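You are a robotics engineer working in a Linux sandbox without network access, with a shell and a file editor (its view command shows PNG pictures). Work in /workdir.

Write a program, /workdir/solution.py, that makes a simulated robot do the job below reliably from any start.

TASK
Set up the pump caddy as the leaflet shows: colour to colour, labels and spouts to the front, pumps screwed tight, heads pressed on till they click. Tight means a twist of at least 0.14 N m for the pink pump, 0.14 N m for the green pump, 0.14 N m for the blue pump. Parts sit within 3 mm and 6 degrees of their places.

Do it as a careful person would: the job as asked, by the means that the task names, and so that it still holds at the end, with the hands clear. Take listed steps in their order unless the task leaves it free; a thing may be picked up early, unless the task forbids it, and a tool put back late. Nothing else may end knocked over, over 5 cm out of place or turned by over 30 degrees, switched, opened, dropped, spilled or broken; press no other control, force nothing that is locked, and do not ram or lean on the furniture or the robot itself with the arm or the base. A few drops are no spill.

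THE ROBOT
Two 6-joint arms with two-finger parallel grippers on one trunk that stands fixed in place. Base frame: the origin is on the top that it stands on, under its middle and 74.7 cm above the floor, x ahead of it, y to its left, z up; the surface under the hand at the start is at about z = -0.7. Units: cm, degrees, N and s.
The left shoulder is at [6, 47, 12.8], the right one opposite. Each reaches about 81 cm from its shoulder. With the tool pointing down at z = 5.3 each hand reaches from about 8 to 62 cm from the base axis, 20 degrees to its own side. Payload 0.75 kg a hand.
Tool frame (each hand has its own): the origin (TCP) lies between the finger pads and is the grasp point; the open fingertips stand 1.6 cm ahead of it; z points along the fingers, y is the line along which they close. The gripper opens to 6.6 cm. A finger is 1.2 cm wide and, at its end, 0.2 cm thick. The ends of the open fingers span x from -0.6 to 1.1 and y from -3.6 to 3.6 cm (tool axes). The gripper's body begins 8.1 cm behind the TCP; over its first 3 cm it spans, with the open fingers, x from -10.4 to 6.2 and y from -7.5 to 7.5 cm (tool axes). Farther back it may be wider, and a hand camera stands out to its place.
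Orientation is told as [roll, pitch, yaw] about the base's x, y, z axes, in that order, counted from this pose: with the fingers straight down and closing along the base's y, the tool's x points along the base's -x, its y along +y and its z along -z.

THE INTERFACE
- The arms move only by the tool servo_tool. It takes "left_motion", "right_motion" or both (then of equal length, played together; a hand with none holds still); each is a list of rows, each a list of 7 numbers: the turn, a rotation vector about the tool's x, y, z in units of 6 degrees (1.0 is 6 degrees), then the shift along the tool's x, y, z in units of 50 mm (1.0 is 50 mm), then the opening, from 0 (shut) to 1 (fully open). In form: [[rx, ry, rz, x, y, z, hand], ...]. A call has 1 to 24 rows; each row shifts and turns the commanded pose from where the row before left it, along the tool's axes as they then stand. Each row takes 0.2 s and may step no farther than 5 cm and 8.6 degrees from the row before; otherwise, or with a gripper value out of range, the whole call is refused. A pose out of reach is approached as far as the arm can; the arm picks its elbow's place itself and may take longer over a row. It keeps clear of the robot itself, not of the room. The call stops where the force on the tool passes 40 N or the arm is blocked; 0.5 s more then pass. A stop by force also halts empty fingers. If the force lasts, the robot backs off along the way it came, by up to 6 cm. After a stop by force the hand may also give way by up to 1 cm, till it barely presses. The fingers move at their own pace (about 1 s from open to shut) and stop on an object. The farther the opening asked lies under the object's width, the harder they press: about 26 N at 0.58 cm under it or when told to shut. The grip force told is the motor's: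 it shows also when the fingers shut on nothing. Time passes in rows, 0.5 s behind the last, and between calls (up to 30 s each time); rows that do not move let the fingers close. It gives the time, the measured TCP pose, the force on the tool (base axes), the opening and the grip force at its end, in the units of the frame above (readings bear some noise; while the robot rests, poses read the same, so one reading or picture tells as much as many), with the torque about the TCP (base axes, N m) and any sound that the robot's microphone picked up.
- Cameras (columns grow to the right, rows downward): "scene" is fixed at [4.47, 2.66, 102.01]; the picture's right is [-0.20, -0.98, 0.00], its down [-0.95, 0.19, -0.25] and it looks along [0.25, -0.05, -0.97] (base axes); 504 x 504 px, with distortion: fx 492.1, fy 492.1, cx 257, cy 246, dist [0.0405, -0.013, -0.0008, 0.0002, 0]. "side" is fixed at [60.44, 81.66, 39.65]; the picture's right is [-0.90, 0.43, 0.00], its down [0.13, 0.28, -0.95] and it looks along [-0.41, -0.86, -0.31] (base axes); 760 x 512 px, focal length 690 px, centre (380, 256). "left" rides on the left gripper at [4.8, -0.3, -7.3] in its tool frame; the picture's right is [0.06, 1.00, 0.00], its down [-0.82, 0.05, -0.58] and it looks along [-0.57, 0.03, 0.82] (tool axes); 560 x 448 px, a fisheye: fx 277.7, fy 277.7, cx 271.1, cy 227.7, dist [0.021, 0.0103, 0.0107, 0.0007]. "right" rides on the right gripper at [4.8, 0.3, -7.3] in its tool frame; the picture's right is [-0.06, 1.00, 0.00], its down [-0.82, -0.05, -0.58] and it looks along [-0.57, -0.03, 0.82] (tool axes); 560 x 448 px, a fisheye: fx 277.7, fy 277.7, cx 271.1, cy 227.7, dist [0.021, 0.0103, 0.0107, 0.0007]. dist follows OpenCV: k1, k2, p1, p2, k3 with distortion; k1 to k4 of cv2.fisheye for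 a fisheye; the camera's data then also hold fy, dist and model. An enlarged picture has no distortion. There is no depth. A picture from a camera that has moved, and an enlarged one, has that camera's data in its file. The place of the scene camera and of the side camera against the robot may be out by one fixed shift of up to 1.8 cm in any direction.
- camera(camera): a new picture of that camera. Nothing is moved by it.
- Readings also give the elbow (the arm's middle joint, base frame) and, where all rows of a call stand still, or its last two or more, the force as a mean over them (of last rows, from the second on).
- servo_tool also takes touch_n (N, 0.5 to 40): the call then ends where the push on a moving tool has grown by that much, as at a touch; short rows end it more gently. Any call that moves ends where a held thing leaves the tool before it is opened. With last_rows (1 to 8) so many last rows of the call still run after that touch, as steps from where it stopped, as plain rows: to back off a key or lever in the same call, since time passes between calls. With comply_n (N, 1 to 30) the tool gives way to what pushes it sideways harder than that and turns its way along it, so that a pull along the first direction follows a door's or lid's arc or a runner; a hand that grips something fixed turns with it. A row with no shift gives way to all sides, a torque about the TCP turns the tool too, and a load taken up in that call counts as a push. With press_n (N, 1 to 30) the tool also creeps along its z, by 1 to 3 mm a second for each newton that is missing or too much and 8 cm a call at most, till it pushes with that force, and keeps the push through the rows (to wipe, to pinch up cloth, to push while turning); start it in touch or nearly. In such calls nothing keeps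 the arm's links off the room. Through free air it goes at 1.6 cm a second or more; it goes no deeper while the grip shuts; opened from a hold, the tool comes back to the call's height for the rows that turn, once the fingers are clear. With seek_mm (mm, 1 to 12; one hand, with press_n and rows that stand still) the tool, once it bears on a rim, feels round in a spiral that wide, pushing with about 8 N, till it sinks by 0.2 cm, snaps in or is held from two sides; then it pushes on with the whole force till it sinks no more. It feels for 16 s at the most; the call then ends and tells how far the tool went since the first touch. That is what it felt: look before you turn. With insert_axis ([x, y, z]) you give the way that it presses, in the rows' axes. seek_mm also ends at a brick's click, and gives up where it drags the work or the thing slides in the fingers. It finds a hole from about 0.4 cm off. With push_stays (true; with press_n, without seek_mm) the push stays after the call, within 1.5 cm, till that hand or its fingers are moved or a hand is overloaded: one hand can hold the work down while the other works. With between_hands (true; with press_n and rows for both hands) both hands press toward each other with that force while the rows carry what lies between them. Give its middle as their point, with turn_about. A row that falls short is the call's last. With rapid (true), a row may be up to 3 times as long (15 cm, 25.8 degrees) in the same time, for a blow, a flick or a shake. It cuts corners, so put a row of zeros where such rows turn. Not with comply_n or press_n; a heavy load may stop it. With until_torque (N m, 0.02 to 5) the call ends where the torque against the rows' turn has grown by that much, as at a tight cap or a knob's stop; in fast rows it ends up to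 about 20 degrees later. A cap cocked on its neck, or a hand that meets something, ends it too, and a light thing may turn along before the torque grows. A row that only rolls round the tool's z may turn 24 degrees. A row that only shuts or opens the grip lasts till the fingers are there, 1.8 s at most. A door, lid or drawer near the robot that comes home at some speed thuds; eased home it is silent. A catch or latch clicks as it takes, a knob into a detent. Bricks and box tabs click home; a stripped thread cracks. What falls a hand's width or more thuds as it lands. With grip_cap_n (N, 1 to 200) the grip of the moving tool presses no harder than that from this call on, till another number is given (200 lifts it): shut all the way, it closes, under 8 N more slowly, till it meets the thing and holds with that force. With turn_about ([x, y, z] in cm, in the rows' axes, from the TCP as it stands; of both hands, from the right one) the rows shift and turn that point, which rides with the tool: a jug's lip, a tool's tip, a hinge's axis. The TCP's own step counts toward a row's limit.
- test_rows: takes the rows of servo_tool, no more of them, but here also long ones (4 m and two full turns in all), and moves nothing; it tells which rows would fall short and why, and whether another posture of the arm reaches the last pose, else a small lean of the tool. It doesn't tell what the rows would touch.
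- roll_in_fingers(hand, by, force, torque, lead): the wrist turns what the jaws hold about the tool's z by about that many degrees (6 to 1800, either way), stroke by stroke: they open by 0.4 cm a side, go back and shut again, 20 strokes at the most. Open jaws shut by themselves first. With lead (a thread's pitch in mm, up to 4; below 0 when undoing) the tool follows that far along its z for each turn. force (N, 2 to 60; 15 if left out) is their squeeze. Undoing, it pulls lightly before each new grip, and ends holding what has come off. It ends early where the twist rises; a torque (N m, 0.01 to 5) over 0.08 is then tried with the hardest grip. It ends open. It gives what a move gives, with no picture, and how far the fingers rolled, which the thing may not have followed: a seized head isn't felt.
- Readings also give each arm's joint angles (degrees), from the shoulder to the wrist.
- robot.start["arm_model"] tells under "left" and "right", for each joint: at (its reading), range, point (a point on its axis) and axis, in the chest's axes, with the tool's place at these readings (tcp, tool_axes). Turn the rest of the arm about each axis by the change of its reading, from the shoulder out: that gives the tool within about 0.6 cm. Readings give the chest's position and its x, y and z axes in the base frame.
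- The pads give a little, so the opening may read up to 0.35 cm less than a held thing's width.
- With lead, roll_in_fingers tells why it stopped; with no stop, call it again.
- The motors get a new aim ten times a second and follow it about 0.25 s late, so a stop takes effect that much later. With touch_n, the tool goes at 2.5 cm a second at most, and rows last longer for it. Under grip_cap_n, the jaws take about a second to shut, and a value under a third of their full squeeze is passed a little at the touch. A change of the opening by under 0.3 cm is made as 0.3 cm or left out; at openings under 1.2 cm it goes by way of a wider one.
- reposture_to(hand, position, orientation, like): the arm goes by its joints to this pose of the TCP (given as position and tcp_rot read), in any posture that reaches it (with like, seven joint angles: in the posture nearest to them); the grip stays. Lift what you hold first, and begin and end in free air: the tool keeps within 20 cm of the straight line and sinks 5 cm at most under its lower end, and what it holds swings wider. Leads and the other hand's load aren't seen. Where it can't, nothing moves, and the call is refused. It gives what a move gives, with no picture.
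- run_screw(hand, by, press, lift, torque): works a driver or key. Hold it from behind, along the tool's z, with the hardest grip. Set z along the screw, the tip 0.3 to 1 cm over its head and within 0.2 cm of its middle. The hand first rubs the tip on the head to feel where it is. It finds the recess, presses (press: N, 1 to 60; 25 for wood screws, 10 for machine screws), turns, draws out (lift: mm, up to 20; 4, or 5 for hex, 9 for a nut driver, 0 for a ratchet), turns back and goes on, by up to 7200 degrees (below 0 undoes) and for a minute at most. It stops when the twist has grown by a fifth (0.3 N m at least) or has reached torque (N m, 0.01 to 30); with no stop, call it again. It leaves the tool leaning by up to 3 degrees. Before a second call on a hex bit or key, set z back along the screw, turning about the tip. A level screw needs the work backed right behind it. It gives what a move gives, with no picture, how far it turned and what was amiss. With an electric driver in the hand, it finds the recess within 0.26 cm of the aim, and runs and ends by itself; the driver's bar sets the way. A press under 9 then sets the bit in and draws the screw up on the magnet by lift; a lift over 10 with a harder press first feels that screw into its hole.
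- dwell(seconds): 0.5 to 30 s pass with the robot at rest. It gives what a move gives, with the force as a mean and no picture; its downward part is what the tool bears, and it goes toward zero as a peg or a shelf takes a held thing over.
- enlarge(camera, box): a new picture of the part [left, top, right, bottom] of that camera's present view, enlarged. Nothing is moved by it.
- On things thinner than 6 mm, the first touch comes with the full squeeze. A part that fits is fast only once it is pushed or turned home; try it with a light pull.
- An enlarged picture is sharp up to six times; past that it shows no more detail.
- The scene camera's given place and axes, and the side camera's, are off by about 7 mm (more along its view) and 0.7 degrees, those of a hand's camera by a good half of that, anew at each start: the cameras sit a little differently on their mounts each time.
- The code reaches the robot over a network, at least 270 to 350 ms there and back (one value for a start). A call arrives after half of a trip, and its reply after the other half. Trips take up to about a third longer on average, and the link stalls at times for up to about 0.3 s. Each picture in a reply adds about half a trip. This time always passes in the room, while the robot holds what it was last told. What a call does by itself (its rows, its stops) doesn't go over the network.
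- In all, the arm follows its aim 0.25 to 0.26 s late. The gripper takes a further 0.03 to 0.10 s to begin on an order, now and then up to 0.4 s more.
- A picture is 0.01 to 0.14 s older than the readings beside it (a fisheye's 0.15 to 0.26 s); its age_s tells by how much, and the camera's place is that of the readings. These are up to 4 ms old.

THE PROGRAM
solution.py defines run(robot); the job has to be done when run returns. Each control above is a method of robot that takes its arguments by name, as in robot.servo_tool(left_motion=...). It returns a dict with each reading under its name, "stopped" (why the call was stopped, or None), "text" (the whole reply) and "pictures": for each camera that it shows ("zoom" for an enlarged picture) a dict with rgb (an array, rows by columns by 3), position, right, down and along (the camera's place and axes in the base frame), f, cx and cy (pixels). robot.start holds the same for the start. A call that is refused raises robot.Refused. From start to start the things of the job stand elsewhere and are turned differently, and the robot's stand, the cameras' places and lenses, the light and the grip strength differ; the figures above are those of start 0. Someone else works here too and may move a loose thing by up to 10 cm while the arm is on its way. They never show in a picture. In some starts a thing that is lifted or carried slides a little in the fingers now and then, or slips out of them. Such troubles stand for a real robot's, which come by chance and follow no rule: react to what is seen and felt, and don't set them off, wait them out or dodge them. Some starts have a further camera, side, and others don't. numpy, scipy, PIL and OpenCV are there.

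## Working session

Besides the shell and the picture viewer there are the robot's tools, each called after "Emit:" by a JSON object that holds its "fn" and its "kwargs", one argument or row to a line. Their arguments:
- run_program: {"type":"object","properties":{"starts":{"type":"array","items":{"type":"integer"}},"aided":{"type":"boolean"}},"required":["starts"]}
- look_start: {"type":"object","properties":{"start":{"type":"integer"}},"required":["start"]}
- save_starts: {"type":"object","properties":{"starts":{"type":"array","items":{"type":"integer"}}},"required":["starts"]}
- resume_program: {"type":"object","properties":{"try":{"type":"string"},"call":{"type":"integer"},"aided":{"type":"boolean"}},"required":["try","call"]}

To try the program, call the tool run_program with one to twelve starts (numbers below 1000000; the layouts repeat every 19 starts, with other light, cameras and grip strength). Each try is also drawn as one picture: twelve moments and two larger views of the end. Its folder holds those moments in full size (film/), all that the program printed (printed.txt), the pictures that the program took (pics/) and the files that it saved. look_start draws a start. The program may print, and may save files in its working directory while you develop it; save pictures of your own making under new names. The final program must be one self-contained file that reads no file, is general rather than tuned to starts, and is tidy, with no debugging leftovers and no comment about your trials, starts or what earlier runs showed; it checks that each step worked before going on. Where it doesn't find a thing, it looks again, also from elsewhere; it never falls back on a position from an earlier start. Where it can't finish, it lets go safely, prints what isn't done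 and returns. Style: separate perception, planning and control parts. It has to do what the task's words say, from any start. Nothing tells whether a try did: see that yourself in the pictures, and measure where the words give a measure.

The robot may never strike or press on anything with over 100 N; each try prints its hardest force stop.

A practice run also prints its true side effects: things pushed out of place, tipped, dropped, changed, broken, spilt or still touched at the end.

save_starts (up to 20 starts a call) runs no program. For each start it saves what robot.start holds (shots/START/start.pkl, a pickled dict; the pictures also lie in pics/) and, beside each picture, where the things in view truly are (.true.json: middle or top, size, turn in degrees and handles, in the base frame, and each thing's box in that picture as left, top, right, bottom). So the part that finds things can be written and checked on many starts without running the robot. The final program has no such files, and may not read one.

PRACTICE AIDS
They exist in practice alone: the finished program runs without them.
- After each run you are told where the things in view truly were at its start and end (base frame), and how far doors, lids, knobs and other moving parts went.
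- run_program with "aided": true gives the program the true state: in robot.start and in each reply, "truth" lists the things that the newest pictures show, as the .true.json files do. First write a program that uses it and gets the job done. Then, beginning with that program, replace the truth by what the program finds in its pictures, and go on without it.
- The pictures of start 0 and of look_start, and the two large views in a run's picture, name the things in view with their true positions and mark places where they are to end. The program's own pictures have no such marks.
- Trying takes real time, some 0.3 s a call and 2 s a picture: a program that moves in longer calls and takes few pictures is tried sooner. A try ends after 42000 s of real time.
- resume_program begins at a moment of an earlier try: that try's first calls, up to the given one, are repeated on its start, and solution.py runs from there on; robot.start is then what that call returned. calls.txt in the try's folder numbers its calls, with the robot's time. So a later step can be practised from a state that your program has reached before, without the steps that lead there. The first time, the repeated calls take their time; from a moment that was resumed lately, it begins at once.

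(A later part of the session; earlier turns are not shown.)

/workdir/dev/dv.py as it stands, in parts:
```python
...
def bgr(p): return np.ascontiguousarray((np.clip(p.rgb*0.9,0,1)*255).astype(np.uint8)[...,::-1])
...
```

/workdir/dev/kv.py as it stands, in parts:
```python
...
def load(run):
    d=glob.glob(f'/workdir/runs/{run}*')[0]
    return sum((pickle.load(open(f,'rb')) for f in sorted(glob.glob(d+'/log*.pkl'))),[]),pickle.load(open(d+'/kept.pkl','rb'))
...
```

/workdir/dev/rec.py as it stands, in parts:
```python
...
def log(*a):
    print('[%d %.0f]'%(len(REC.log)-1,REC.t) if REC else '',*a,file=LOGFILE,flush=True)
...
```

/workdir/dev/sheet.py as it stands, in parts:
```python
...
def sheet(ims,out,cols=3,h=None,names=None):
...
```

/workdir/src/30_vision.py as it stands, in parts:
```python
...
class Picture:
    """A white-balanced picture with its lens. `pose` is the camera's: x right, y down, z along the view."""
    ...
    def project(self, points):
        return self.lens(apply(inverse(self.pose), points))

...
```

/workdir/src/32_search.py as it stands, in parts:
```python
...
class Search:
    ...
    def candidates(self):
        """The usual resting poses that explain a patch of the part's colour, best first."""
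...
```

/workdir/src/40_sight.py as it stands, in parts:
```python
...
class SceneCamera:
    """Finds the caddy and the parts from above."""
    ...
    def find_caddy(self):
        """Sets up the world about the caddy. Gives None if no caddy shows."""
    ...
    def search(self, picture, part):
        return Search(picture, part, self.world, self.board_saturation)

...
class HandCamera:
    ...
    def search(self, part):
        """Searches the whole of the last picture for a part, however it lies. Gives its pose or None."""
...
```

```bash
cd /workdir && grep -B14 -A22 TROUBLE runs/024_start215/log.txt | grep -v " fix " | cut -c1-160; echo; grep -B16 -A32 TROUBLE runs/024_start201/log.txt | grep -v " fix \|bottle" | cut -c1-160
```

```text
[62 111] measure trough sup 0.00 n 0 [ 0.00  0.00  0.00  0.00  0.00  0.00] at [-13.24 -31.84  -0.90]
[62 111] trough cand 0.77 sup 0.00 [-13.24 -31.84  -0.90] [ 0.00  0.00  1.00]
[63 111] measure trough sup 0.00 n 0 [ 0.00  0.00  0.00  0.00  0.00  0.00] at [ -7.21 -21.37  -0.90]
[63 111] measure trough sup 0.00 n 0 [ 0.00  0.00  0.00  0.00  0.00  0.00] at [ -7.21 -21.37  -0.90]
[63 111] trough cand 0.71 sup 0.00 [ -7.21 -21.37  -0.90] [ 0.00  0.00  1.00]
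[63 111] measure trough sup 0.00 n 0 [ 0.00  0.00  0.00  0.00  0.00  0.00] at [ -7.01 -21.53  -0.90]
[63 111] measure trough sup 0.00 n 0 [ 0.00  0.00  0.00  0.00  0.00  0.00] at [ -7.01 -21.53  -0.90]
[63 111] trough cand 0.71 sup 0.00 [ -7.01 -21.53  -0.90] [ 0.00  0.00  1.00]
[63 111] measure trough sup 0.00 n 0 [ 0.00  0.00  0.00  0.00  0.00  0.00] at [ -7.12 -21.48  -0.90]
[63 111] measure trough sup 0.00 n 0 [ 0.00  0.00  0.00  0.00  0.00  0.00] at [ -7.12 -21.48  -0.90]
[63 111] trough cand 0.71 sup 0.00 [ -7.12 -21.48  -0.90] [ 0.00  0.00  1.00]
[63 111] measure trough sup 0.00 n 0 [ 0.00  0.00  0.00  0.00  0.00  0.00] at [ -2.84 -21.51  -0.90]
[63 111] measure trough sup 0.00 n 0 [ 0.00  0.00  0.00  0.00  0.00  0.00] at [ -2.84 -21.51  -0.90]
[63 111] trough cand 0.68 sup 0.00 [ -2.84 -21.51  -0.90] [ 0.00  0.00  1.00]
[63 111] TROUBLE trough no arm can bring the trough to its place
[65 111] measure caddy sup 0.96 n 536 [-0.00 -0.00  0.00 -0.00 -0.00 -0.00] at [-0.00 -0.00  0.00]
[66 111] measure green pump sup 0.00 n 11 [ 0.19  0.06  0.07 -0.12  0.20 -0.12] at [ 30.47  14.00   1.63]
[66 111] measure green pump sup 0.00 n 12 [ 0.24  0.06  0.01 -0.10  0.12 -0.97] at [ 30.52  14.00   1.58]
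[66 111] green pump cand 0.77 sup 0.00 [ 30.47  14.00   1.63] [-0.00  0.99  0.17]
[66 111] measure green pump sup 0.95 n 118 [-0.04 -0.04 -0.00 -0.19 -0.19 -0.69] at [ 25.43  11.03   8.45]
[66 111] green pump cand 0.73 sup 0.95 [ 25.43  11.03   8.45] [ 0.00 -0.00  1.00]
[66 111] measure green pump sup 0.00 n 5 [ 0.01 -0.03 -0.00  0.06  0.08 -0.21] at [ 30.44  13.04   1.56]
[66 111] measure green pump sup 0.00 n 4 [ 0.10 -0.14 -0.00  0.05  0.06 -0.10] at [ 30.54  12.93   1.56]
[66 111] green pump cand 0.70 sup 0.00 [ 30.44  13.04   1.56] [ 0.00  0.99  0.17]
[67 111] measure blue pump sup 0.00 n 12 [ 0.25  0.12  0.09 -0.14  0.37 -0.97] at [ 30.56   6.36   1.66]
[67 111] measure blue pump sup 0.00 n 12 [ 0.31  0.17  0.02 -0.02  0.11 -1.22] at [ 30.61   6.41   1.58]
[67 111] blue pump cand 0.88 sup 0.00 [ 30.56   6.36   1.66] [-0.00  0.98  0.17]
[67 111] measure blue pump sup 0.96 n 118 [-0.01 -0.01 -0.00 -0.22 -0.15  0.62] at [ 25.45   4.05   8.45]
[67 111] blue pump cand 0.85 sup 0.96 [ 25.45   4.05   8.45] [ 0.00 -0.00  1.00]
[67 111] measure blue pump sup 0.24 n 19 [-0.01  0.01  0.00  0.07  0.06 -2.35] at [ 29.01   5.67   1.57]
[67 111] measure blue pump sup 0.25 n 19 [-0.70 -0.31 -0.04 -0.01  0.21 -2.22] at [ 28.31   5.35   1.52]
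[67 111] blue pump cand 0.75 sup 0.24 [ 29.01   5.67   1.57] [ 0.00  0.99  0.17]
[68 111] measure trough sup 0.43 n 69 [ 0.60  0.21  0.01  0.03  0.04 -0.07] at [-37.04   9.78   0.01]
[68 111] measure trough sup 0.43 n 69 [ 0.60  0.22  0.01  0.02  0.01 -0.07] at [-37.04   9.79   0.01]
[68 111] trough cand 0.83 sup 0.43 [-37.04   9.78   0.01] [ 0.00  0.00  1.00]
[68 111] measure trough sup 0.10 n 16 [ 0.51 -0.21 -0.09 -0.02  0.02  3.39] at [-37.42  11.19  -0.09]
[68 111] measure trough sup 0.43 n 69 [ 0.89 -0.61 -0.02  0.01  0.01 -0.07] at [-37.04  10.79  -0.02]

[504 958] push left [ 0.10  0.01 -0.01 -0.04 -0.09 -0.30] F [-2.9, 3.0, -0.7] w 2.35
[505 960] press 14 left [ 0.11  0.04 -0.41  0.82  0.24 -0.21] F [4.1, -3.4, 16.9] give [-0.01  1.56  1.04  1.39 -0.02 -0.01] 
[506 961] HEARD snap
[506 961] press 18 left [ 0.11  0.12  0.06  1.23 -0.01 -0.20] F [5.3, -4.4, 19.4] give [-0.02  2.01  1.34  1.79 -0.03 -0.01] snap
[510 966] measure pink head sup 0.00 n 10 [-0.01  0.00  0.00  0.00 -0.00 -0.38] at [-7.30  2.48 14.09]
[510 966] measure pink head sup 0.49 n 25 [-0.01  1.26 -0.03 -0.01  0.00 -0.44] at [-7.30  3.74 14.06]
[510 966] measure pink head sup 0.98 n 43 [ 0.18  0.73 -1.10  4.19 -3.57  0.98] at [-7.11  3.21 12.99]
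[510 966] along? pink head [ 0.18  0.73 -1.10]
[512 968] measure pink head sup 0.97 n 34 [ 0.06  0.26 -0.09  0.04 -0.00  0.48] at [-7.17  2.73 12.40]
[512 968] LEG green head right lean 0 at [ 0.00  0.00  1.75] cost 0.41 True [  0.02   2.66  12.38]
[517 983] measure green head sup 0.00 n 2 [ 0.05 -0.01  0.01  0.00 -0.00 -0.21] at [17.57 -5.69 -0.02]
[517 983] measure green head sup 0.00 n 2 [ 0.09 -0.03  0.00  0.00 -0.00 -0.37] at [17.60 -5.71 -0.03]
[517 983] measure green head sup 0.00 n 2 [ 0.05 -0.02  0.02  0.20 -0.04 -0.46] at [17.57 -5.70 -0.01]
[517 983] TROUBLE green head the green head is not where it was
[523 993] measure caddy sup 0.55 n 132 [ 0.02 -0.01 -0.00 -0.00  0.00  0.04] at [ 0.02 -0.01 -0.00]
[523 993] measure caddy sup 0.51 n 130 [ 0.02 -0.01 -0.00 -0.00  0.00  0.04] at [ 0.02 -0.01 -0.00]
[524 993] measure green head sup 0.92 n 87 [-0.10  0.01 -0.01  0.01  0.05 -0.80] at [22.10 -1.46 -0.01]
[524 993] green head cand 0.85 sup 0.92 [22.10 -1.46 -0.01] [ 0.00  0.00  1.00]
[524 993] measure green head sup 0.93 n 88 [-0.32  0.08 -0.06  0.01  0.05 -1.73] at [22.13 -1.47 -0.06]
[524 993] green head cand 0.82 sup 0.93 [22.13 -1.47 -0.06] [ 0.00  0.00  1.00]
[527 1002] measure trough sup 0.94 n 103 [-0.05 -0.01  0.05 -0.13  0.10  0.16] at [ 0.01 -3.45  2.65]
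[527 1002] inspect trough True True False (array([ 0.01, -3.45,  2.65]), '179.8')
[529 1008] measure green head sup 0.95 n 41 [ 0.01  0.03 -0.03 -0.01  0.01 -0.08] at [22.11 -1.43 -0.03]
[529 1008] examine green head (array([22.11, -1.43, -0.03]), array([ 0.00,  0.00,  1.00]))
[529 1008] LEG green head right lean -30 at [ 0.00  0.00  1.75] cost 1.94 True [  0.02   2.66  12.38]
[531 1013] measure green head sup 0.89 n 49 [-0.03  0.00  0.03 -0.01  0.03 -0.83] at [22.09 -1.43 -0.00]
[533 1015] measure green head sup 0.95 n 55 [-0.03  0.00  0.03 -0.06  0.03  0.70] at [22.06 -1.43  0.03]
[534 1018] push left [-0.04  0.08  0.05  0.04 -0.03  0.26] F [0.3, 1.3, 3.6] w 3.7
[535 1020] push left [-0.01  0.07  0.04  0.00 -0.07  0.03] F [-0.8, 1.9, 3.5] w 3.7
[535 1020] settled 0 [-0.01  0.07  0.04  0.00 -0.07  0.03]
[536 1021] gripped green head 2.34 29.3
[537 1021] measure green head sup 0.76 n 37 [-0.00 -0.07 -0.03 -0.23  0.12  0.24] at [22.05 -1.47  0.03]
```

```bash
cd /workdir && awk '/LEG green head/{f=1} /LEG blue head/{f=0} f' runs/024_start213/log.txt | grep -v " fix \|sup 0.00" | cut -c1-140 | tail -n +8; grep "green head cand" runs/023_start201/log.txt | head -5 | cut -c1-120; grep -E "trough cand|examine|LEG trough|caddy [01]" runs/024_start215/log.txt | cut -c1-120
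```

```text
[548 1012] gripped green head 2.35 24.4
[549 1012] measure green head sup 0.71 n 66 [ 0.08 -0.00  0.07 -0.17  0.01 -0.70] at [17.62 -2.93  0.02]
[549 1012] measure green head sup 0.71 n 67 [ 0.10 -0.03  0.09 -0.66 -0.25 -0.82] at [17.63 -2.96  0.03]
[552 1020] measure green head sup 0.84 n 79 [-0.01 -0.07  0.07  0.62  0.05 -0.00] at [  3.83   2.58  15.44]
[552 1020] measure green head sup 0.88 n 83 [-0.03  0.07  0.00  2.95  1.07  0.40] at [  3.80   2.72  15.37]
[552 1020] measure green pump sup 0.97 n 28 [-0.02 -0.00 -0.03  0.01  0.00 -0.00] at [-0.03  2.66 10.07]
[557 1027] settled 2 [ 0.05  0.03 -0.02  0.32  0.27 -0.12]
[558 1029] push left [-0.07  0.11 -0.40 -0.08 -0.35  0.26] F [7.5, 16.1, 3.1] w 2.37
[559 1031] press 4 left [-0.03  0.08 -0.18  0.62 -0.22  0.33] F [-5.1, -11.9, -1.2] give [-0.02  0.48  0.32  0.82  0.14 -0.01] 
[559 1031] sunk to [ 0.02 -0.11  0.80] of 0.62
[560 1032] push left [-0.04  0.08 -0.46 -0.17 -0.49  0.08] F [6.6, 15.4, 4.2] w 2.37
[561 1034] press 4 left [-0.06  0.09 -0.42  0.42 -0.15  0.12] F [-5.2, -10.7, 0.8] give [-0.02  0.48  0.32  0.82  0.14 -0.01] 
[562 1036] HEARD snap
[562 1036] press 10 left [-0.08  0.34  0.10  1.64 -0.15 -0.00] F [0.9, -2.5, 10.8] give [-0.06  1.19  0.81  2.06  0.36 -0.02] snap
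[562 1036] sunk to [ 0.07 -0.41  0.20] of 0.30
[566 1040] measure green head sup 0.38 n 18 [-0.22 -0.96 -0.18 -0.04 -0.00 -1.63] at [-0.13  0.87 14.23]
[566 1040] measure green head sup 0.45 n 15 [-0.15 -0.49 -0.70 -2.91 -1.22  1.23] at [-0.05  1.34 13.71]
[566 1040] along? green head None
[568 1042] measure green head sup 1.00 n 24 [-0.09  0.30 -0.01 -0.02  0.01  0.28] at [-0.02  2.55 12.60]
[568 1042] inserted green head True False [-0.02  2.55 12.60]
[572 1052] measure green head sup 1.00 n 36 [ 0.05  0.11 -0.12  0.05  0.01  0.22] at [  0.03   2.67  12.49]
[574 1054] measure green head sup 0.95 n 42 [-0.02 -0.05 -0.08  0.04  0.01  0.05] at [  0.02   2.61  12.40]
[575 1056] push left [-0.02 -0.04 -0.20  0.02 -0.04 -0.22] F [-8.4, -16.2, -5.5] w 3.66
[576 1058] push left [-0.10  0.01 -0.16 -0.02  0.08 -0.27] F [9.3, 17.8, 4.4] w 3.66
[576 1058] settled 0 [-0.10  0.01 -0.16 -0.02  0.08 -0.27]
[577 1060] gripped green head 2.37 24.0
[578 1061] push left [-0.04  0.02  0.02  0.11  0.13 -0.06] F [-9.2, -17.2, -2.4] w 2.37
[579 1063] press 14 left [-0.06  0.07  0.12  0.60  0.01 -0.09] F [-1.4, -2.2, 15.6] give [-0.08  1.69  1.07  0.69  0.22 -0.00] 
[580 1064] press 18 left [-0.04  0.09  0.12  0.51 -0.33 -0.09] F [1.2, 0.1, 21.7] give [-0.11  2.17  1.38  0.88  0.28 -0.00] 
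[581 1066] press 22 left [-0.20  0.27  0.08  0.98 -0.05 -0.11] F [-4.7, -9.6, 19.4] give [-0.13  2.66  1.68  1.08  0.34 -0.00] 
[582 1068] stopped stopped in row 4 (right hand): the force on the tool passed its limit at 40 N (the readings are from after the stop); the
[582 1068] press 26 left [-0.02  0.16  0.09  0.62 -0.63 -0.04] F [8.9, 16.0, 10.7] give [-0.15  3.14  1.99  1.27  0.41 -0.00] 
[586 1072] measure green head sup 0.27 n 17 [-0.05  1.83 -0.04 -0.03 -0.00 -0.43] at [  0.20   4.23  15.42]
[586 1072] along? green head None
[588 1075] measure green head sup 0.97 n 34 [-0.04  0.33 -0.12  0.04  0.01  0.73] at [  0.07   2.72  12.64]
[591 1078] measure green head sup 1.00 n 36 [ 0.01  0.01 -0.11  0.07  0.01 -0.20] at [  0.08   2.73  12.53]
[593 1081] measure green head sup 1.00 n 42 [-0.01 -0.07 -0.12  0.07  0.01  0.04] at [  0.07   2.66  12.41]
[594 1084] push left [ 0.04  0.06  0.17  0.33  0.14 -0.05] F [-5.2, -11.0, -4.0] w 3.66
[595 1085] push left [ 0.12 -0.08  0.82  0.14  0.62 -0.04] F [11.3, 18.6, 3.6] w 3.66
[596 1087] settled 1 [ 0.07 -0.05  0.21  0.04  0.45 -0.05]
[597 1088] gripped green head 2.37 24.0
[598 1090] push left [-0.04 -0.06  0.01  0.14  0.11 -0.15] F [-7.7, -16.9, 0.7] w 2.37
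[599 1091] press 14 left [-0.11 -0.00  0.06  0.51  0.06  0.18] F [-5.5, -13.1, 13.8] give [-0.08  1.69  1.06  0.74  0.17  0.00] 
[600 1093] press 18 left [-0.10 -0.00  0.08  0.44 -0.36  0.13] F [9.3, 11.6, 33.7] give [-0.11  2.17  1.36  0.95  0.21  0.01] 
[601 1094] press 22 left [-0.10 -0.00  0.11  0.56 -0.42  0.12] F [8.2, 9.6, 30.3] give [-0.13  2.66  1.67  1.16  0.26  0.01] 
[602 1096] stopped stopped in row 2 (right hand): the force on the tool passed its limit at 40 N (the readings are from after the stop); the
[602 1096] press 26 left [-0.11  0.02  0.18  0.67 -0.52  0.26] F [6.5, 14.6, 10.3] give [-0.15  3.14  1.97  1.37  0.31  0.01] 
[606 1100] measure green head sup 0.36 n 20 [ 0.14  1.16 -0.04 -0.02  0.01  1.68] at [  0.07   3.89  14.37]
[606 1100] measure green head sup 0.91 n 42 [ 0.03  0.41 -1.41  2.66  0.32 -0.07] at [-0.04  3.14 13.00]
[606 1100] along? green head [ 0.03  0.41 -1.41]
[608 1103] measure green head sup 1.00 n 35 [-0.06  0.00 -0.09  0.05  0.02  0.28] at [-0.00  2.63 12.31]
[12 10] green head cand 0.83 sup 0.95 [17.52 -5.68 -0.05] [ 0.00  0.00  1.00]
[12 10] green head cand 0.81 sup 0.95 [17.54 -5.70 -0.10] [ 0.00  0.00  1.00]
[6 10] caddy 0.9431072210065645
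[18 10] trough cand 0.85 sup 0.23 [-29.42 -22.88  -0.90] [-0.00  0.00  1.00]
[18 10] trough cand 0.64 sup 0.00 [-35.45 -23.84  -0.91] [-0.00  0.00  1.00]
[18 10] trough cand 0.60 sup 0.22 [-27.61 -16.68  -0.90] [ 0.00 -0.00  1.00]
[18 10] trough cand 0.85 sup 0.21 [-29.44 -22.90  -0.90] [-0.00  0.00  1.00]
[19 10] trough cand 0.83 sup 0.44 [-37.04   9.78   0.01] [ 0.00  0.00  1.00]
[19 10] trough cand 0.82 sup 0.42 [-37.04  10.79  -0.02] [ 0.00  0.00  1.00]
[20 10] trough cand 0.73 sup 0.00 [-13.84 -31.99  -0.90] [-0.00 -0.00  1.00]
[20 10] trough cand 0.45 sup 0.00 [-12.81 -26.97  -0.90] [ 0.00  0.00  1.00]
[20 10] trough cand 0.40 sup 0.00 [-23.85 -28.55  -0.90] [-0.00 -0.00  1.00]
[20 10] trough cand 0.77 sup 0.00 [-13.38 -31.88  -0.90] [ 0.00  0.00  1.00]
[21 10] trough cand 0.71 sup 0.00 [ -6.89 -21.41  -0.90] [ 0.00  0.00  1.00]
[21 10] trough cand 0.71 sup 0.00 [ -6.72 -21.44  -0.90] [ 0.00  0.00  1.00]
[21 10] trough cand 0.71 sup 0.00 [ -6.93 -21.55  -0.90] [ 0.00  0.00  1.00]
[21 10] trough cand 0.69 sup 0.00 [ -2.77 -21.79  -0.90] [ 0.00  0.00  1.00]
[22 10] trough cand 0.79 sup 0.00 [-49.74  13.50   0.02] [-0.00 -0.00  1.00]
[22 10] trough cand 0.73 sup 0.00 [-42.53  21.09   0.07] [ 0.00 -0.00  1.00]
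[22 10] trough cand 0.74 sup 0.00 [-43.47  19.30  -0.01] [ 0.00  0.00  1.00]
[59 111] trough cand 0.83 sup 0.43 [-37.04   9.78   0.01] [ 0.00  0.00  1.00]
[59 111] trough cand 0.82 sup 0.45 [-37.04  10.80  -0.01] [ 0.00  0.00  1.00]
[60 111] trough cand 0.85 sup 0.23 [-29.43 -22.89  -0.92] [-0.00  0.00  1.00]
[60 111] trough cand 0.64 sup 0.00 [-35.53 -23.85  -0.91] [-0.00 -0.00  1.00]
[60 111] trough cand 0.60 sup 0.22 [-27.60 -16.67  -0.90] [ 0.00 -0.00  1.00]
[60 111] trough cand 0.85 sup 0.22 [-29.44 -22.90  -0.91] [-0.00  0.00  1.00]
[61 111] trough cand 0.79 sup 0.00 [-49.69  13.48   0.02] [-0.00 -0.00  1.00]
[61 111] trough cand 0.73 sup 0.00 [-42.48  20.73   0.01] [-0.00 -0.00  1.00]
[61 111] trough cand 0.75 sup 0.00 [-43.47  19.28  -0.01] [-0.00  0.00  1.00]
[62 111] trough cand 0.73 sup 0.00 [-13.68 -32.01  -0.90] [ 0.00  0.00  1.00]
[62 111] trough cand 0.46 sup 0.00 [-13.88 -27.02  -0.90] [ 0.00  0.00  1.00]
[62 111] trough cand 0.40 sup 0.00 [-23.78 -28.50  -0.90] [-0.00 -0.00  1.00]
[62 111] trough cand 0.77 sup 0.00 [-13.24 -31.84  -0.90] [ 0.00  0.00  1.00]
[63 111] trough cand 0.71 sup 0.00 [ -7.21 -21.37  -0.90] [ 0.00  0.00  1.00]
[63 111] trough cand 0.71 sup 0.00 [ -7.01 -21.53  -0.90] [ 0.00  0.00  1.00]
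[63 111] trough cand 0.71 sup 0.00 [ -7.12 -21.48  -0.90] [ 0.00  0.00  1.00]
[63 111] trough cand 0.68 sup 0.00 [ -2.84 -21.51  -0.90] [ 0.00  0.00  1.00]
[68 111] trough cand 0.83 sup 0.43 [-37.04   9.78   0.01] [ 0.00  0.00  1.00]
[68 111] trough cand 0.82 sup 0.43 [-37.04  10.79  -0.02] [ 0.00  0.00  1.00]
[69 111] trough cand 0.85 sup 0.22 [-29.42 -22.87  -0.89] [-0.00 -0.00  1.00]
[69 111] trough cand 0.64 sup 0.00 [-35.53 -23.85  -0.91] [-0.00 -0.00  1.00]
[69 111] trough cand 0.60 sup 0.23 [-27.58 -16.68  -0.89] [-0.00 -0.00  1.00]
[69 111] trough cand 0.85 sup 0.26 [-29.43 -22.90  -0.91] [-0.00  0.00  1.00]
[70 111] trough cand 0.79 sup 0.00 [-48.04  15.72  -0.00] [ 0.00  0.00  1.00]
[70 111] trough cand 0.73 sup 0.00 [-42.88  22.80  -0.01] [ 0.00  0.00  1.00]
[70 111] trough cand 0.74 sup 0.08 [-43.16  18.15  -0.03] [ 0.00 -0.00  1.00]
[71 111] trough cand 0.73 sup 0.00 [-13.69 -32.02  -0.90] [-0.00 -0.00  1.00]
[71 111] trough cand 0.46 sup 0.00 [-13.88 -27.02  -0.90] [ 0.00  0.00  1.00]
[71 111] trough cand 0.40 sup 0.00 [-23.80 -28.50  -0.90] [ 0.00  0.00  1.00]
[71 111] trough cand 0.77 sup 0.00 [-13.26 -31.84  -0.90] [ 0.00  0.00  1.00]
[72 111] trough cand 0.71 sup 0.00 [ -6.98 -21.52  -0.90] [ 0.00  0.00  1.00]
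[72 111] trough cand 0.71 sup 0.00 [ -6.86 -21.51  -0.90] [ 0.00  0.00  1.00]
[72 111] trough cand 0.70 sup 0.00 [ -6.93 -21.48  -0.90] [ 0.00  0.00  1.00]
[72 111] trough cand 0.68 sup 0.00 [ -2.78 -21.51  -0.90] [ 0.00  0.00  1.00]
[75 130] examine trough None
[77 139] examine trough None
[79 147] examine trough None
[91 185] examine trough (array([-4.80, 15.36, -0.02]), array([-0.00, -0.00,  1.00]))
[93 191] examine trough (array([-4.78, 15.35, -0.11]), array([-0.00, -0.00,  1.00]))
[93 191] LEG trough left lean 0 at [-2.50  0.00  2.00] cost 0.10 True [ 0.00 -3.43  2.60]
```

```bash
cd /workdir && cat src/32_search.py && cd dev && python3 - <<'EOF'
from kv import *
L,K=load('024_start215')
c=[i for i,(n,k,o) in enumerate(L) if n=='camera' and k['camera']=='scene'][1]
im=L[c][2]['pictures']['scene']['rgb'][...,::-1]
cv2.imwrite('/workdir/v/a.png',cv2.resize(im,None,fx=2,fy=2,interpolation=cv2.INTER_CUBIC))
EOF
```

```text
# ======================================================================================
# Perception: searching a picture for the caddy and the parts
# ======================================================================================

def blobs(layer):
    """The pixels of each connected patch of a layer."""
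    count, labels, boxes, _ = cv2.connectedComponentsWithStats((layer > 0.4).astype(np.uint8))
    return [np.argwhere(labels[y:y + h, x:x + w] == k)[:, ::-1] + [x, y]
            for k, (x, y, w, h, area) in enumerate(boxes) if k and area >= 6]


def caddy_guesses(picture, robot_at):
    """Poses that the caddy may have, facing the robot, each with its colours' order: three colour strips in a row."""
    strips = []
    for colour in COLOURS:
        strips.append([])
        for pixels in blobs(picture.mask(colour)):
            points = picture.on_level(pixels[::1 + len(pixels) // 400], CADDY_SIZE[2])
            sizes, ways = np.linalg.eigh(np.cov(points[:, :2].T))
            width, length = np.sqrt(12 * np.maximum(sizes, 0))
            if 2.0 < length < 7.0 and width < 0.5 * length:
                strips[-1].append((points.mean(0), ways[:, 1], colour))
    guesses = []
    for trio in itertools.product(*strips):
        middle = np.mean([point for point, _, _ in trio], axis=0)
        right = unit(np.cross(middle - robot_at, Z))
        trio = sorted(trio, key=lambda strip: strip[0] @ right)
        span = trio[2][0] - trio[0][0]
        fault = (abs(np.linalg.norm(span) / (2 * POCKET_PITCH) - 1) / 0.2 + np.linalg.norm(trio[1][0] - middle) / 0.8
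                 + max(1 - abs(way @ unit(span[:2])) for _, way, _ in trio) / 0.1)
        if fault < 2:
            place = level_pose(*middle[:2], 0, heading(span)) @ level_pose(0, -STRIP_Y, 0)
            guesses.append((fault, place, [colour for _, _, colour in trio]))
    return [guess[1:] for guess in sorted(guesses, key=lambda guess: guess[0])]


def paint(picture, place, solids, corner, size, scale):
    """The solids' silhouette, in a window of the picture that begins at `corner` and is scaled."""
    canvas = np.zeros((size[1], size[0]), np.uint8)
    for solid in solids:
        pixels = (picture.project(apply(place, solid.vertices)) + 0.5) * scale - 0.5 - corner
        hull = cv2.convexHull(np.round(np.clip(pixels, -9000, 9000) * 16).astype(np.int32))
        cv2.fillConvexPoly(canvas, hull, 255, cv2.LINE_8, 4)
    return canvas.astype(np.float32) / 255


Match = collections.namedtuple("Match", "score place")


def best_first(matches):
    return sorted(matches, key=lambda match: -match.score)


class Search:
    """Compares a part's silhouette with the pixels of its colour. A perfect match scores 1."""

    PIXELS_PER_CM, RIM = 6.0, 0.7

    def __init__(self, picture, part, world, board_saturation, riders=()):
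        self.picture, self.part, self.world = picture, part, world
        distance = picture.pose[2, 3]
        self.scale = min(self.PIXELS_PER_CM * distance / picture.f[0], 2.0)
        self.rim = max(2, round(self.RIM * self.scale * picture.f[0] / distance))
        own = self.scaled(picture.mask(part.colour) if part.colour else picture.greyness(board_saturation))
        size = own.shape[::-1]
        taken, covered = np.zeros_like(own), np.zeros_like(own)
        for other in (*world.things(part, world.rack), *riders):
            alike = not part.colour or other.colour == part.colour
            silhouette = paint(picture, other.pose, other.shape.solids, 0, size, self.scale)
            layer = taken if alike else covered
            if alike or isinstance(other, Part):
                np.maximum(layer, cv2.dilate(silhouette, np.ones((3, 3))), out=layer)
        self.own = own * (1 - taken)
        if not part.colour:  # on the caddy or in a glare, bare metal shows only as a change
            self.own = np.maximum(self.own, self.scaled(picture.arrived))
        self.inside = np.maximum(self.own, 0.55 * np.maximum(covered, taken * own))

    def scaled(self, layer):
        """The layer at the search's scale, with the holes in its patches filled."""
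        layer = cv2.resize(layer, None, fx=self.scale, fy=self.scale, interpolation=cv2.INTER_AREA)
        outlines = cv2.findContours((layer > 0.4).astype(np.uint8), cv2.RETR_CCOMP, cv2.CHAIN_APPROX_SIMPLE)
        for outline, links in zip(outlines[0], outlines[1][0] if outlines[0] else []):
            if links[3] >= 0 and cv2.contourArea(outline) < 60 * Search.PIXELS_PER_CM ** 2:
                cv2.drawContours(layer, [outline], 0, 1.0, cv2.FILLED)
        return layer

    @staticmethod
    def window(layer, corner, size):
        shift = np.array([[1, 0, -corner[0]], [0, 1, -corner[1]]], np.float32)
        return cv2.warpAffine(layer, shift, (int(size[0]), int(size[1])), flags=cv2.INTER_NEAREST)

    def match(self, place, play):
        """The best score within `play` scaled pixels of this pose, and the pose shifted to there."""
        picture, body = self.picture, self.part.body
        pixels = picture.project(apply(place, np.vstack([s.vertices for s in body]))) * self.scale
        corner = np.floor(pixels.min(0)).astype(int) - self.rim - 1
        size = np.ceil(pixels.max(0)).astype(int) + self.rim + 2 - corner
        if size.max() > 600:
            return Match(0.0, place)
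        shape = paint(picture, place, body, corner, size, self.scale)
        rim = cv2.dilate(shape, cv2.getStructuringElement(cv2.MORPH_ELLIPSE, (2 * self.rim + 1,) * 2)) - shape
        inside, around = (cv2.matchTemplate(self.window(layer, corner - play, size + 2 * play), template, cv2.TM_CCORR)
                          for layer, template in ((self.inside, shape), (self.own, rim)))
        _, score, _, best = cv2.minMaxLoc((inside - 0.8 * around) / max(shape.sum(), 1.0))
        middle = apply(place, self.part.middle)
        moved = picture.on_level(picture.project(middle) + (np.array(best) - play) / self.scale, middle[2])
        return Match(score, shifted(place, moved - middle))

    def trials(self, pixel, up, ground, play):
        """The matches of the part turned every way, as it rests on that ground and shows about this pixel."""
        part = self.part
        x, y, _ = self.picture.on_level(pixel, apply(part.resting(up, 0, 0, 0, ground), part.middle)[2])
        period = part.period if abs(up[2]) == 1 else part.FULL_TURN
        return [self.match(part.resting(up, yaw, x, y, ground), play) for yaw in np.arange(0, max(period, 0.1), 15 * DEG)]

    def polish(self, place, twists):
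        """The best match after trying each twist about the part's middle either way."""
        best = self.match(place, 3)
        for twist in twists:
            middle = best.place @ pose(position=self.part.middle)
            tried = [self.match(nudged(middle, way * twist) @ pose(position=-self.part.middle), 3) for way in (-1, 1)]
            best = best_first([best] + tried)[0]
        return best

    def candidates(self):
        """The usual resting poses that explain a patch of the part's colour, best first."""
        part, found = self.part, []
        for pixels, up in itertools.product(blobs(self.own), part.ups):
            centre = (pixels.mean(0) + 0.5) / self.scale - 0.5
            x, y, _ = self.picture.on_level(centre, apply(part.resting(up, 0, 0, 0, 0), part.middle)[2])
            if len(pixels) < (1.0 if part.colour else 3.0) * (self.rim / self.RIM) ** 2 or not in_work_area(x, y - 6):
                continue
            tried = self.trials(centre, up, self.world.surface(x, y), np.minimum(np.ptp(pixels, axis=0) // 2 + 2, 60))
            fitting = [match for match in tried if match.score > 0.3 and in_work_area(*apply(match.place, part.middle)[:2])]
            found += [self.polish(match.place, [np.r_[0, 0, 0, Z * step * DEG] for step in (6, 2.5)])
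                      for match in best_first(fitting)[:1]]
        return best_first(found)

    def askew(self, middle):
        """Poses of any kind that explain the pixels about a point, best first."""
        pixel, levels = self.picture.project(middle), {self.world.surface(*middle[:2]), ground_level(*middle[:2])}
        tried = [match for up in self.part.all_ups for level in levels
                 for match in self.trials(pixel, up, level, 4 * self.rim)]
        nearer = unit(self.picture.pose[:3, 3] - middle)
        twists = np.vstack([np.r_[nearer, 0, 0, 0], np.c_[np.zeros((3, 3)), np.eye(3) * 8 * DEG]])
        return best_first([self.polish(match.place, np.vstack([twists, twists / 2])) for match in best_first(tried)[:30]])
```

View /workdir/v/a.png

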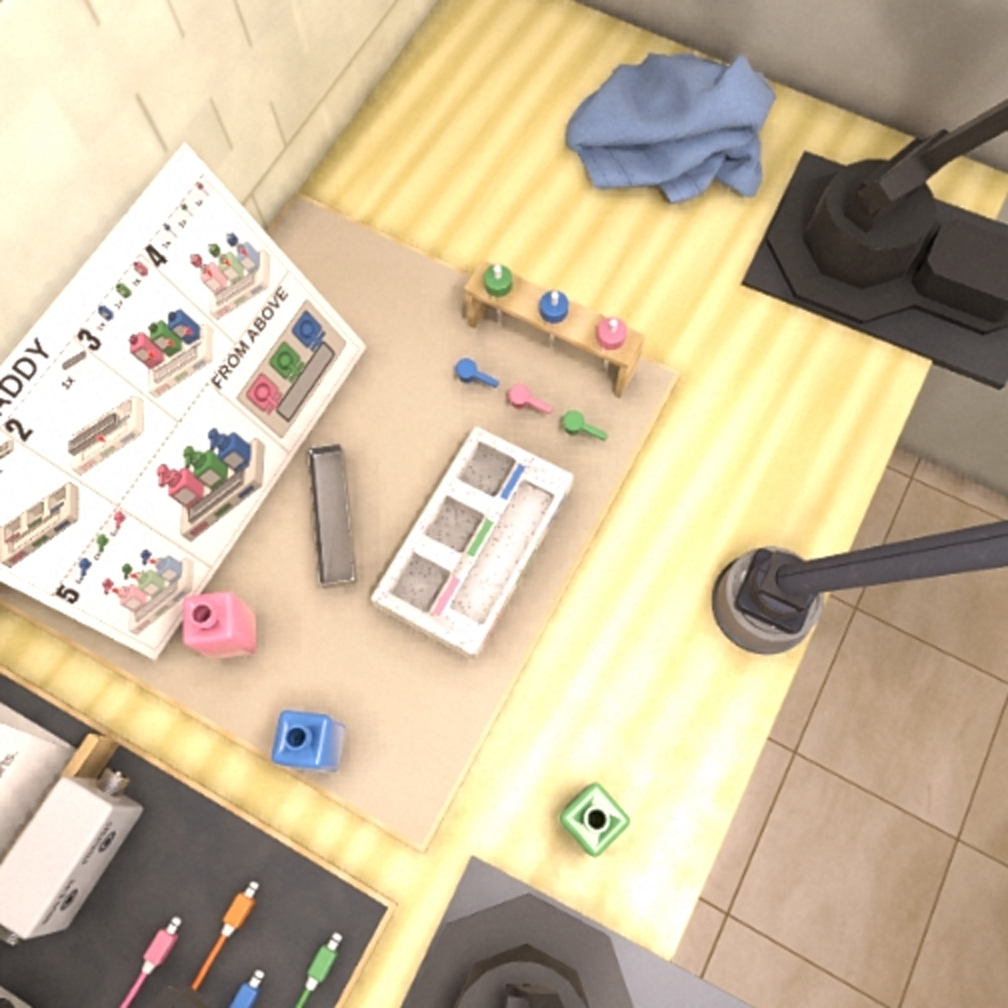

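```bash
cd /workdir && sed -n 1,125p src/30_vision.py
```

```text
# ======================================================================================
# Perception: pictures
# ======================================================================================

HUE_RANGES = {"pink": (318, 366), "green": (88, 160), "blue": (198, 240)}


def ramp(value, low, high):
    return np.clip((value - low) / (high - low), 0, 1)


class Picture:
    """A white-balanced picture with its lens. `pose` is the camera's: x right, y down, z along the view."""

    def __init__(self, data, white=None):
        self.f = np.array([data["f"], data.get("fy", data["f"])])
        self.centre = np.array([data["cx"], data["cy"]])
        self.fisheye = data.get("model") == "fisheye"
        self.dist = np.asarray(data.get("dist", np.zeros(5)), float)
        self.told = rigid(pose(np.c_[data["right"], data["down"], data["along"]], data["position"]))
        self.pose = self.told
        self.white = self.white_of(data["rgb"]) if white is None else white
        self.rgb = (data["rgb"] / self.white).astype(np.float32)
        self.size = np.array(self.rgb.shape[1::-1])
        self.hsv = cv2.cvtColor(cv2.GaussianBlur(self.rgb, (0, 0), 0.6), cv2.COLOR_RGB2HSV)
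        self.arrived = np.zeros_like(self.rgb[..., 0])  # where something is known to have come into the view
        self._masks = {}

    @staticmethod
    def white_of(rgb):
        pixels = cv2.blur(rgb, (3, 3)).reshape(-1, 3).astype(float)
        darkest = pixels.min(1)
        return np.maximum(np.median(pixels[darkest >= np.percentile(darkest, 96)], axis=0), 1.0)

    def mask(self, colour):
        """How well each pixel fits the colour, from 0 to 1."""
        if colour not in self._masks:
            hue, saturation, value = cv2.split(self.hsv)
            low, high = HUE_RANGES[colour]
            off = abs((hue - (low + high) / 2 + 180) % 360 - 180) - (high - low) / 2
            self._masks[colour] = (ramp(off, 6, -2) * ramp(saturation, 0.14, 0.26)
                                   * ramp(saturation * value, 0.03, 0.06)).astype(np.float32)
        return self._masks[colour]

    def greyness(self, board_saturation):
        """How much greyer than the work board each pixel is, from 0 to 1."""
        share = cv2.GaussianBlur(self.hsv[..., 1], (0, 0), 0.8) / board_saturation
        return ramp(share, 0.85, 0.55).astype(np.float32)

    def unlike(self, earlier):
        """How unlike an earlier picture from the same place each pixel is, from 0 to 1."""
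        now, then = (np.log(cv2.GaussianBlur(picture.rgb, (0, 0), 0.8) + 0.15) for picture in (self, earlier))
        return ramp(abs(now - then - np.median(now - then, axis=(0, 1))).max(-1), 0.07, 0.17).astype(np.float32)

    def lens(self, local):
        """Pixels of points given in the camera's frame."""
        x, y, z = local[..., 0], local[..., 1], local[..., 2]
        if self.fisheye:
            r = np.maximum(np.hypot(x, y), 1e-9)
            angle = np.arctan2(r, z)
            scale = angle * np.polyval(np.r_[self.dist[3::-1], 1], np.minimum(angle, 1.4) ** 2) / r
            return np.stack([x * scale, y * scale], -1) * self.f + self.centre
        x, y = x / np.maximum(z, 1e-3), y / np.maximum(z, 1e-3)
        k1, k2, p1, p2, k3 = self.dist
        r2 = np.minimum(x * x + y * y, 1.5)
        scale = 1 + r2 * (k1 + r2 * (k2 + r2 * k3))
        return np.stack([x * scale + 2 * p1 * x * y + p2 * (r2 + 2 * x * x),
                         y * scale + 2 * p2 * x * y + p1 * (r2 + 2 * y * y)], -1) * self.f + self.centre

    def project(self, points):
        return self.lens(apply(inverse(self.pose), points))

    def rays(self, pixels):
        pixels = np.asarray(pixels, float)
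        flat = (pixels - self.centre) / self.f
        for _ in range(8):
            r = np.maximum(np.linalg.norm(flat, axis=-1, keepdims=True), 1e-9)
            local = np.concatenate([flat / r * np.sin(r), np.cos(r)] if self.fisheye else [flat, np.ones_like(r)], -1)
            flat = flat + 0.8 * (pixels - self.lens(local)) / self.f
        return unit(local) @ self.pose[:3, :3].T

    def on_level(self, pixels, z):
        """The points at height z that show at these pixels."""
        rays, eye = self.rays(pixels), self.pose[:3, 3]
        return eye + rays * ((z - eye[2]) / np.minimum(rays[..., 2:], -1e-3))

    def shows(self, pixels, margin=3.0):
        inside = np.all((pixels > margin) & (pixels < self.size - 1 - margin), axis=-1)
        if self.fisheye:
            inside &= np.linalg.norm((pixels - self.centre) / self.f, axis=-1) < 1.06
        return inside

    @staticmethod
    def sample(layer, pixels):
        pixels = np.atleast_2d(pixels).astype(np.float32)
        grid = pixels if pixels.ndim == 3 else pixels[:, None]
        values = cv2.remap(layer, grid, None, cv2.INTER_LINEAR, borderMode=cv2.BORDER_REPLICATE)
        return values if pixels.ndim == 3 else values[:, 0]


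# ======================================================================================
# Perception: fitting models to the edges in a picture
# ======================================================================================

def hidden(eye, points, things, own=None, skip=None, colour=None):
    """Which points the things hide from the eye. Solids of `colour` also blot out what lies before them."""
    result, rays = np.zeros(len(points), bool), points - eye
    lengths = np.linalg.norm(rays, axis=1)
    for thing in things:
        local_eye, local_rays = apply(inverse(thing.pose), eye), rays @ thing.pose[:3, :3]
        for solid in thing.shape.solids:
            if solid is skip and thing is own:
                continue
            to_middle = solid.middle - local_eye
            near = np.linalg.norm(np.cross(local_rays, to_middle), axis=1) < (solid.radius + 0.3) * lengths
            near &= ~result
            if near.any():
                enter, leave = solid.crossing(local_eye, local_rays[near], -0.03 if thing is own else 0.12)
                end = np.inf if colour in COLOURS and solid.edge == colour else 1 - 0.3 / lengths[near]
                result[near] = (enter < leave) & (leave > 0) & (enter < end)
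    return result
```

```bash
cd /workdir/dev && cat > t34.py <<'EOF'
# cache first scene survey of all recorded runs: picture, placing, things, true trough
from kv import *
import re,os
out={}
for d in sorted(glob.glob('/workdir/runs/0[12][0-9]_start*')):
    run=d.split('/')[-1]
    if run[:3] not in ('017','021','022','023','024') or not os.path.exists(d+'/kept.pkl'): continue
    L=pickle.load(open(d+'/log00.pkl','rb'))
    calls=[(n,k,o) for n,k,o in L if n in('camera','enlarge') and k['camera']=='scene']
    m=[re.search(r'at \[(.*)\]',l)[1] for l in open(d+'/log.txt') if re.search(r'measure trough sup (0\.[89]|1)',l)]
    if len(calls)<3 or not m: continue
    out[run]=(calls[:3],np.array(m[0].split(),float))
pickle.dump(out,open('/workdir/dev/scenes.pkl','wb')); print(len(out))
EOF
python3 t34.py; cat > t35.py <<'EOF'
from kv import *
S=pickle.load(open('scenes.pkl','rb'))
class R:
    def __init__(s,c): s.c=list(c)
    def camera(s,**k): return s.c.pop(0)[2]
    enlarge=camera
ims=[]
for run,(calls,true) in S.items():
    sc=SceneCamera(R(calls))
    try: w=sc.find_caddy()
    except Exception as e: print(run,'no'); continue
    se=sc.search(sc.picture,w.trough); c=se.candidates()
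    c=sorted(c,key=lambda m:-(m.score-0.003*np.linalg.norm(m.place[:2,3])))
    k=[i for i,m in enumerate(c) if np.linalg.norm(m.place[:2,3]-true[:2])<2]
    print(run,'%.2f'%sc.board_saturation if hasattr(sc,'board_saturation') else '',(k[0],'%.2f'%c[k[0]].score) if k else None,len(c),end=' | ',flush=True)
EOF
timeout 550 python3 t35.py
```

```text
55
017_start39 0.13 (0, '0.79') 4 | 017_start41 0.14 (0, '0.92') 5 | 017_start42 0.13 (0, '0.92') 5 | 017_start43 no
017_start44 0.17 (2, '0.72') 4 | 017_start45 0.20 (0, '0.86') 4 | 017_start47 0.12 (0, '0.77') 6 | 017_start48 0.15 (0, '0.86') 3 | 017_start50 0.11 None 3 | 017_start52 0.13 (0, '0.82') 6 | 017_start53 0.15 (0, '0.74') 4 | 017_start54 0.17 (0, '0.82') 3 | 021_start103 0.15 (0, '0.84') 3 | 021_start106 0.11 None 3 | 021_start108 0.15 (1, '0.66') 3 | 021_start112 0.15 (0, '0.89') 3 | 021_start113 0.12 (0, '0.84') 4 | 021_start95 0.18 (0, '0.80') 3 | 021_start96 0.17 (0, '0.76') 4 | 021_start97 0.12 (0, '0.89') 6 | 022_start190 0.15 (0, '0.88') 4 | 022_start191 0.11 (0, '0.80') 2 | 022_start193 0.11 (0, '0.76') 3 | 022_start194 0.13 (1, '0.60') 2 | 022_start195 0.20 (0, '0.86') 4 | 022_start196 0.15 (0, '0.78') 1 | 022_start198 0.11 (0, '0.87') 2 | 022_start199 0.14 (0, '0.85') 4 | 022_start204 0.11 (0, '0.88') 4 | 022_start207 0.22 (0, '0.81') 2 | 022_start208 0.21 (0, '0.80') 8 | 023_start192 0.16 (0, '0.82') 4 | 023_start193 0.11 (0, '0.76') 3 | 023_start197 0.09 None 8 | 023_start200 0.18 (0, '0.84') 2 | 023_start201 0.14 (0, '0.88') 4 | 023_start202 0.14 (0, '0.86') 4 | 023_start203 0.12 (0, '0.75') 2 | 023_start205 0.13 (0, '0.83') 3 | 023_start206 0.14 (0, '0.87') 7 | 023_start207 0.22 (0, '0.81') 2 | 023_start209 0.15 (0, '0.83') 3 | 023_start210 0.14 (0, '0.81') 6 | 024_start192 0.16 (0, '0.82') 4 | 024_start201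 0.14 (0, '0.88') 4 | 024_start211 0.13 (0, '0.75') 4 | 024_start213 0.14 (0, '0.91') 8 | 024_start214 0.13 (0, '0.89') 3 | 024_start215 0.26 (9, '0.48') 10 | 024_start217 0.13 (0, '0.91') 4 | 024_start218 0.13 (0, '0.92') 7 | 024_start220 0.12 (0, '0.93') 5 | 024_start223 0.12 (0, '0.86') 5 | 024_start226 0.14 (0, '0.88') 2 | 024_start227 0.15 (1, '0.71') 3 | 
```

```bash
cd /workdir/dev && cat > t36.py <<'EOF'
from kv import *
S=pickle.load(open('scenes.pkl','rb'))
class R:
    def __init__(s,c): s.c=list(c)
    def camera(s,**k): return s.c.pop(0)[2]
    enlarge=camera
out={}
for run,(calls,true) in S.items():
    sc=SceneCamera(R(calls))
    try: w=sc.find_caddy()
    except Exception as e: continue
    out[run[9:]]=(calls[0][2]['pictures']['scene'],sc.placing,true,sc.board_saturation)
pickle.dump(out,open('scenes2.pkl','wb'))
ims=[]
for n,(data,pl,true,bs) in out.items():
    p=Picture(data); p.pose=pl@p.told
    x,y=p.project(true).astype(int); im=cv2.copyMakeBorder(bgr(p),60,60,60,60,0)[y:y+120,x:x+120]; ims.append(im)
sheet(ims,'/workdir/v/a.png',10,170,list(out))
EOF
timeout 550 python3 t36.py
```

```text
(no output)
```

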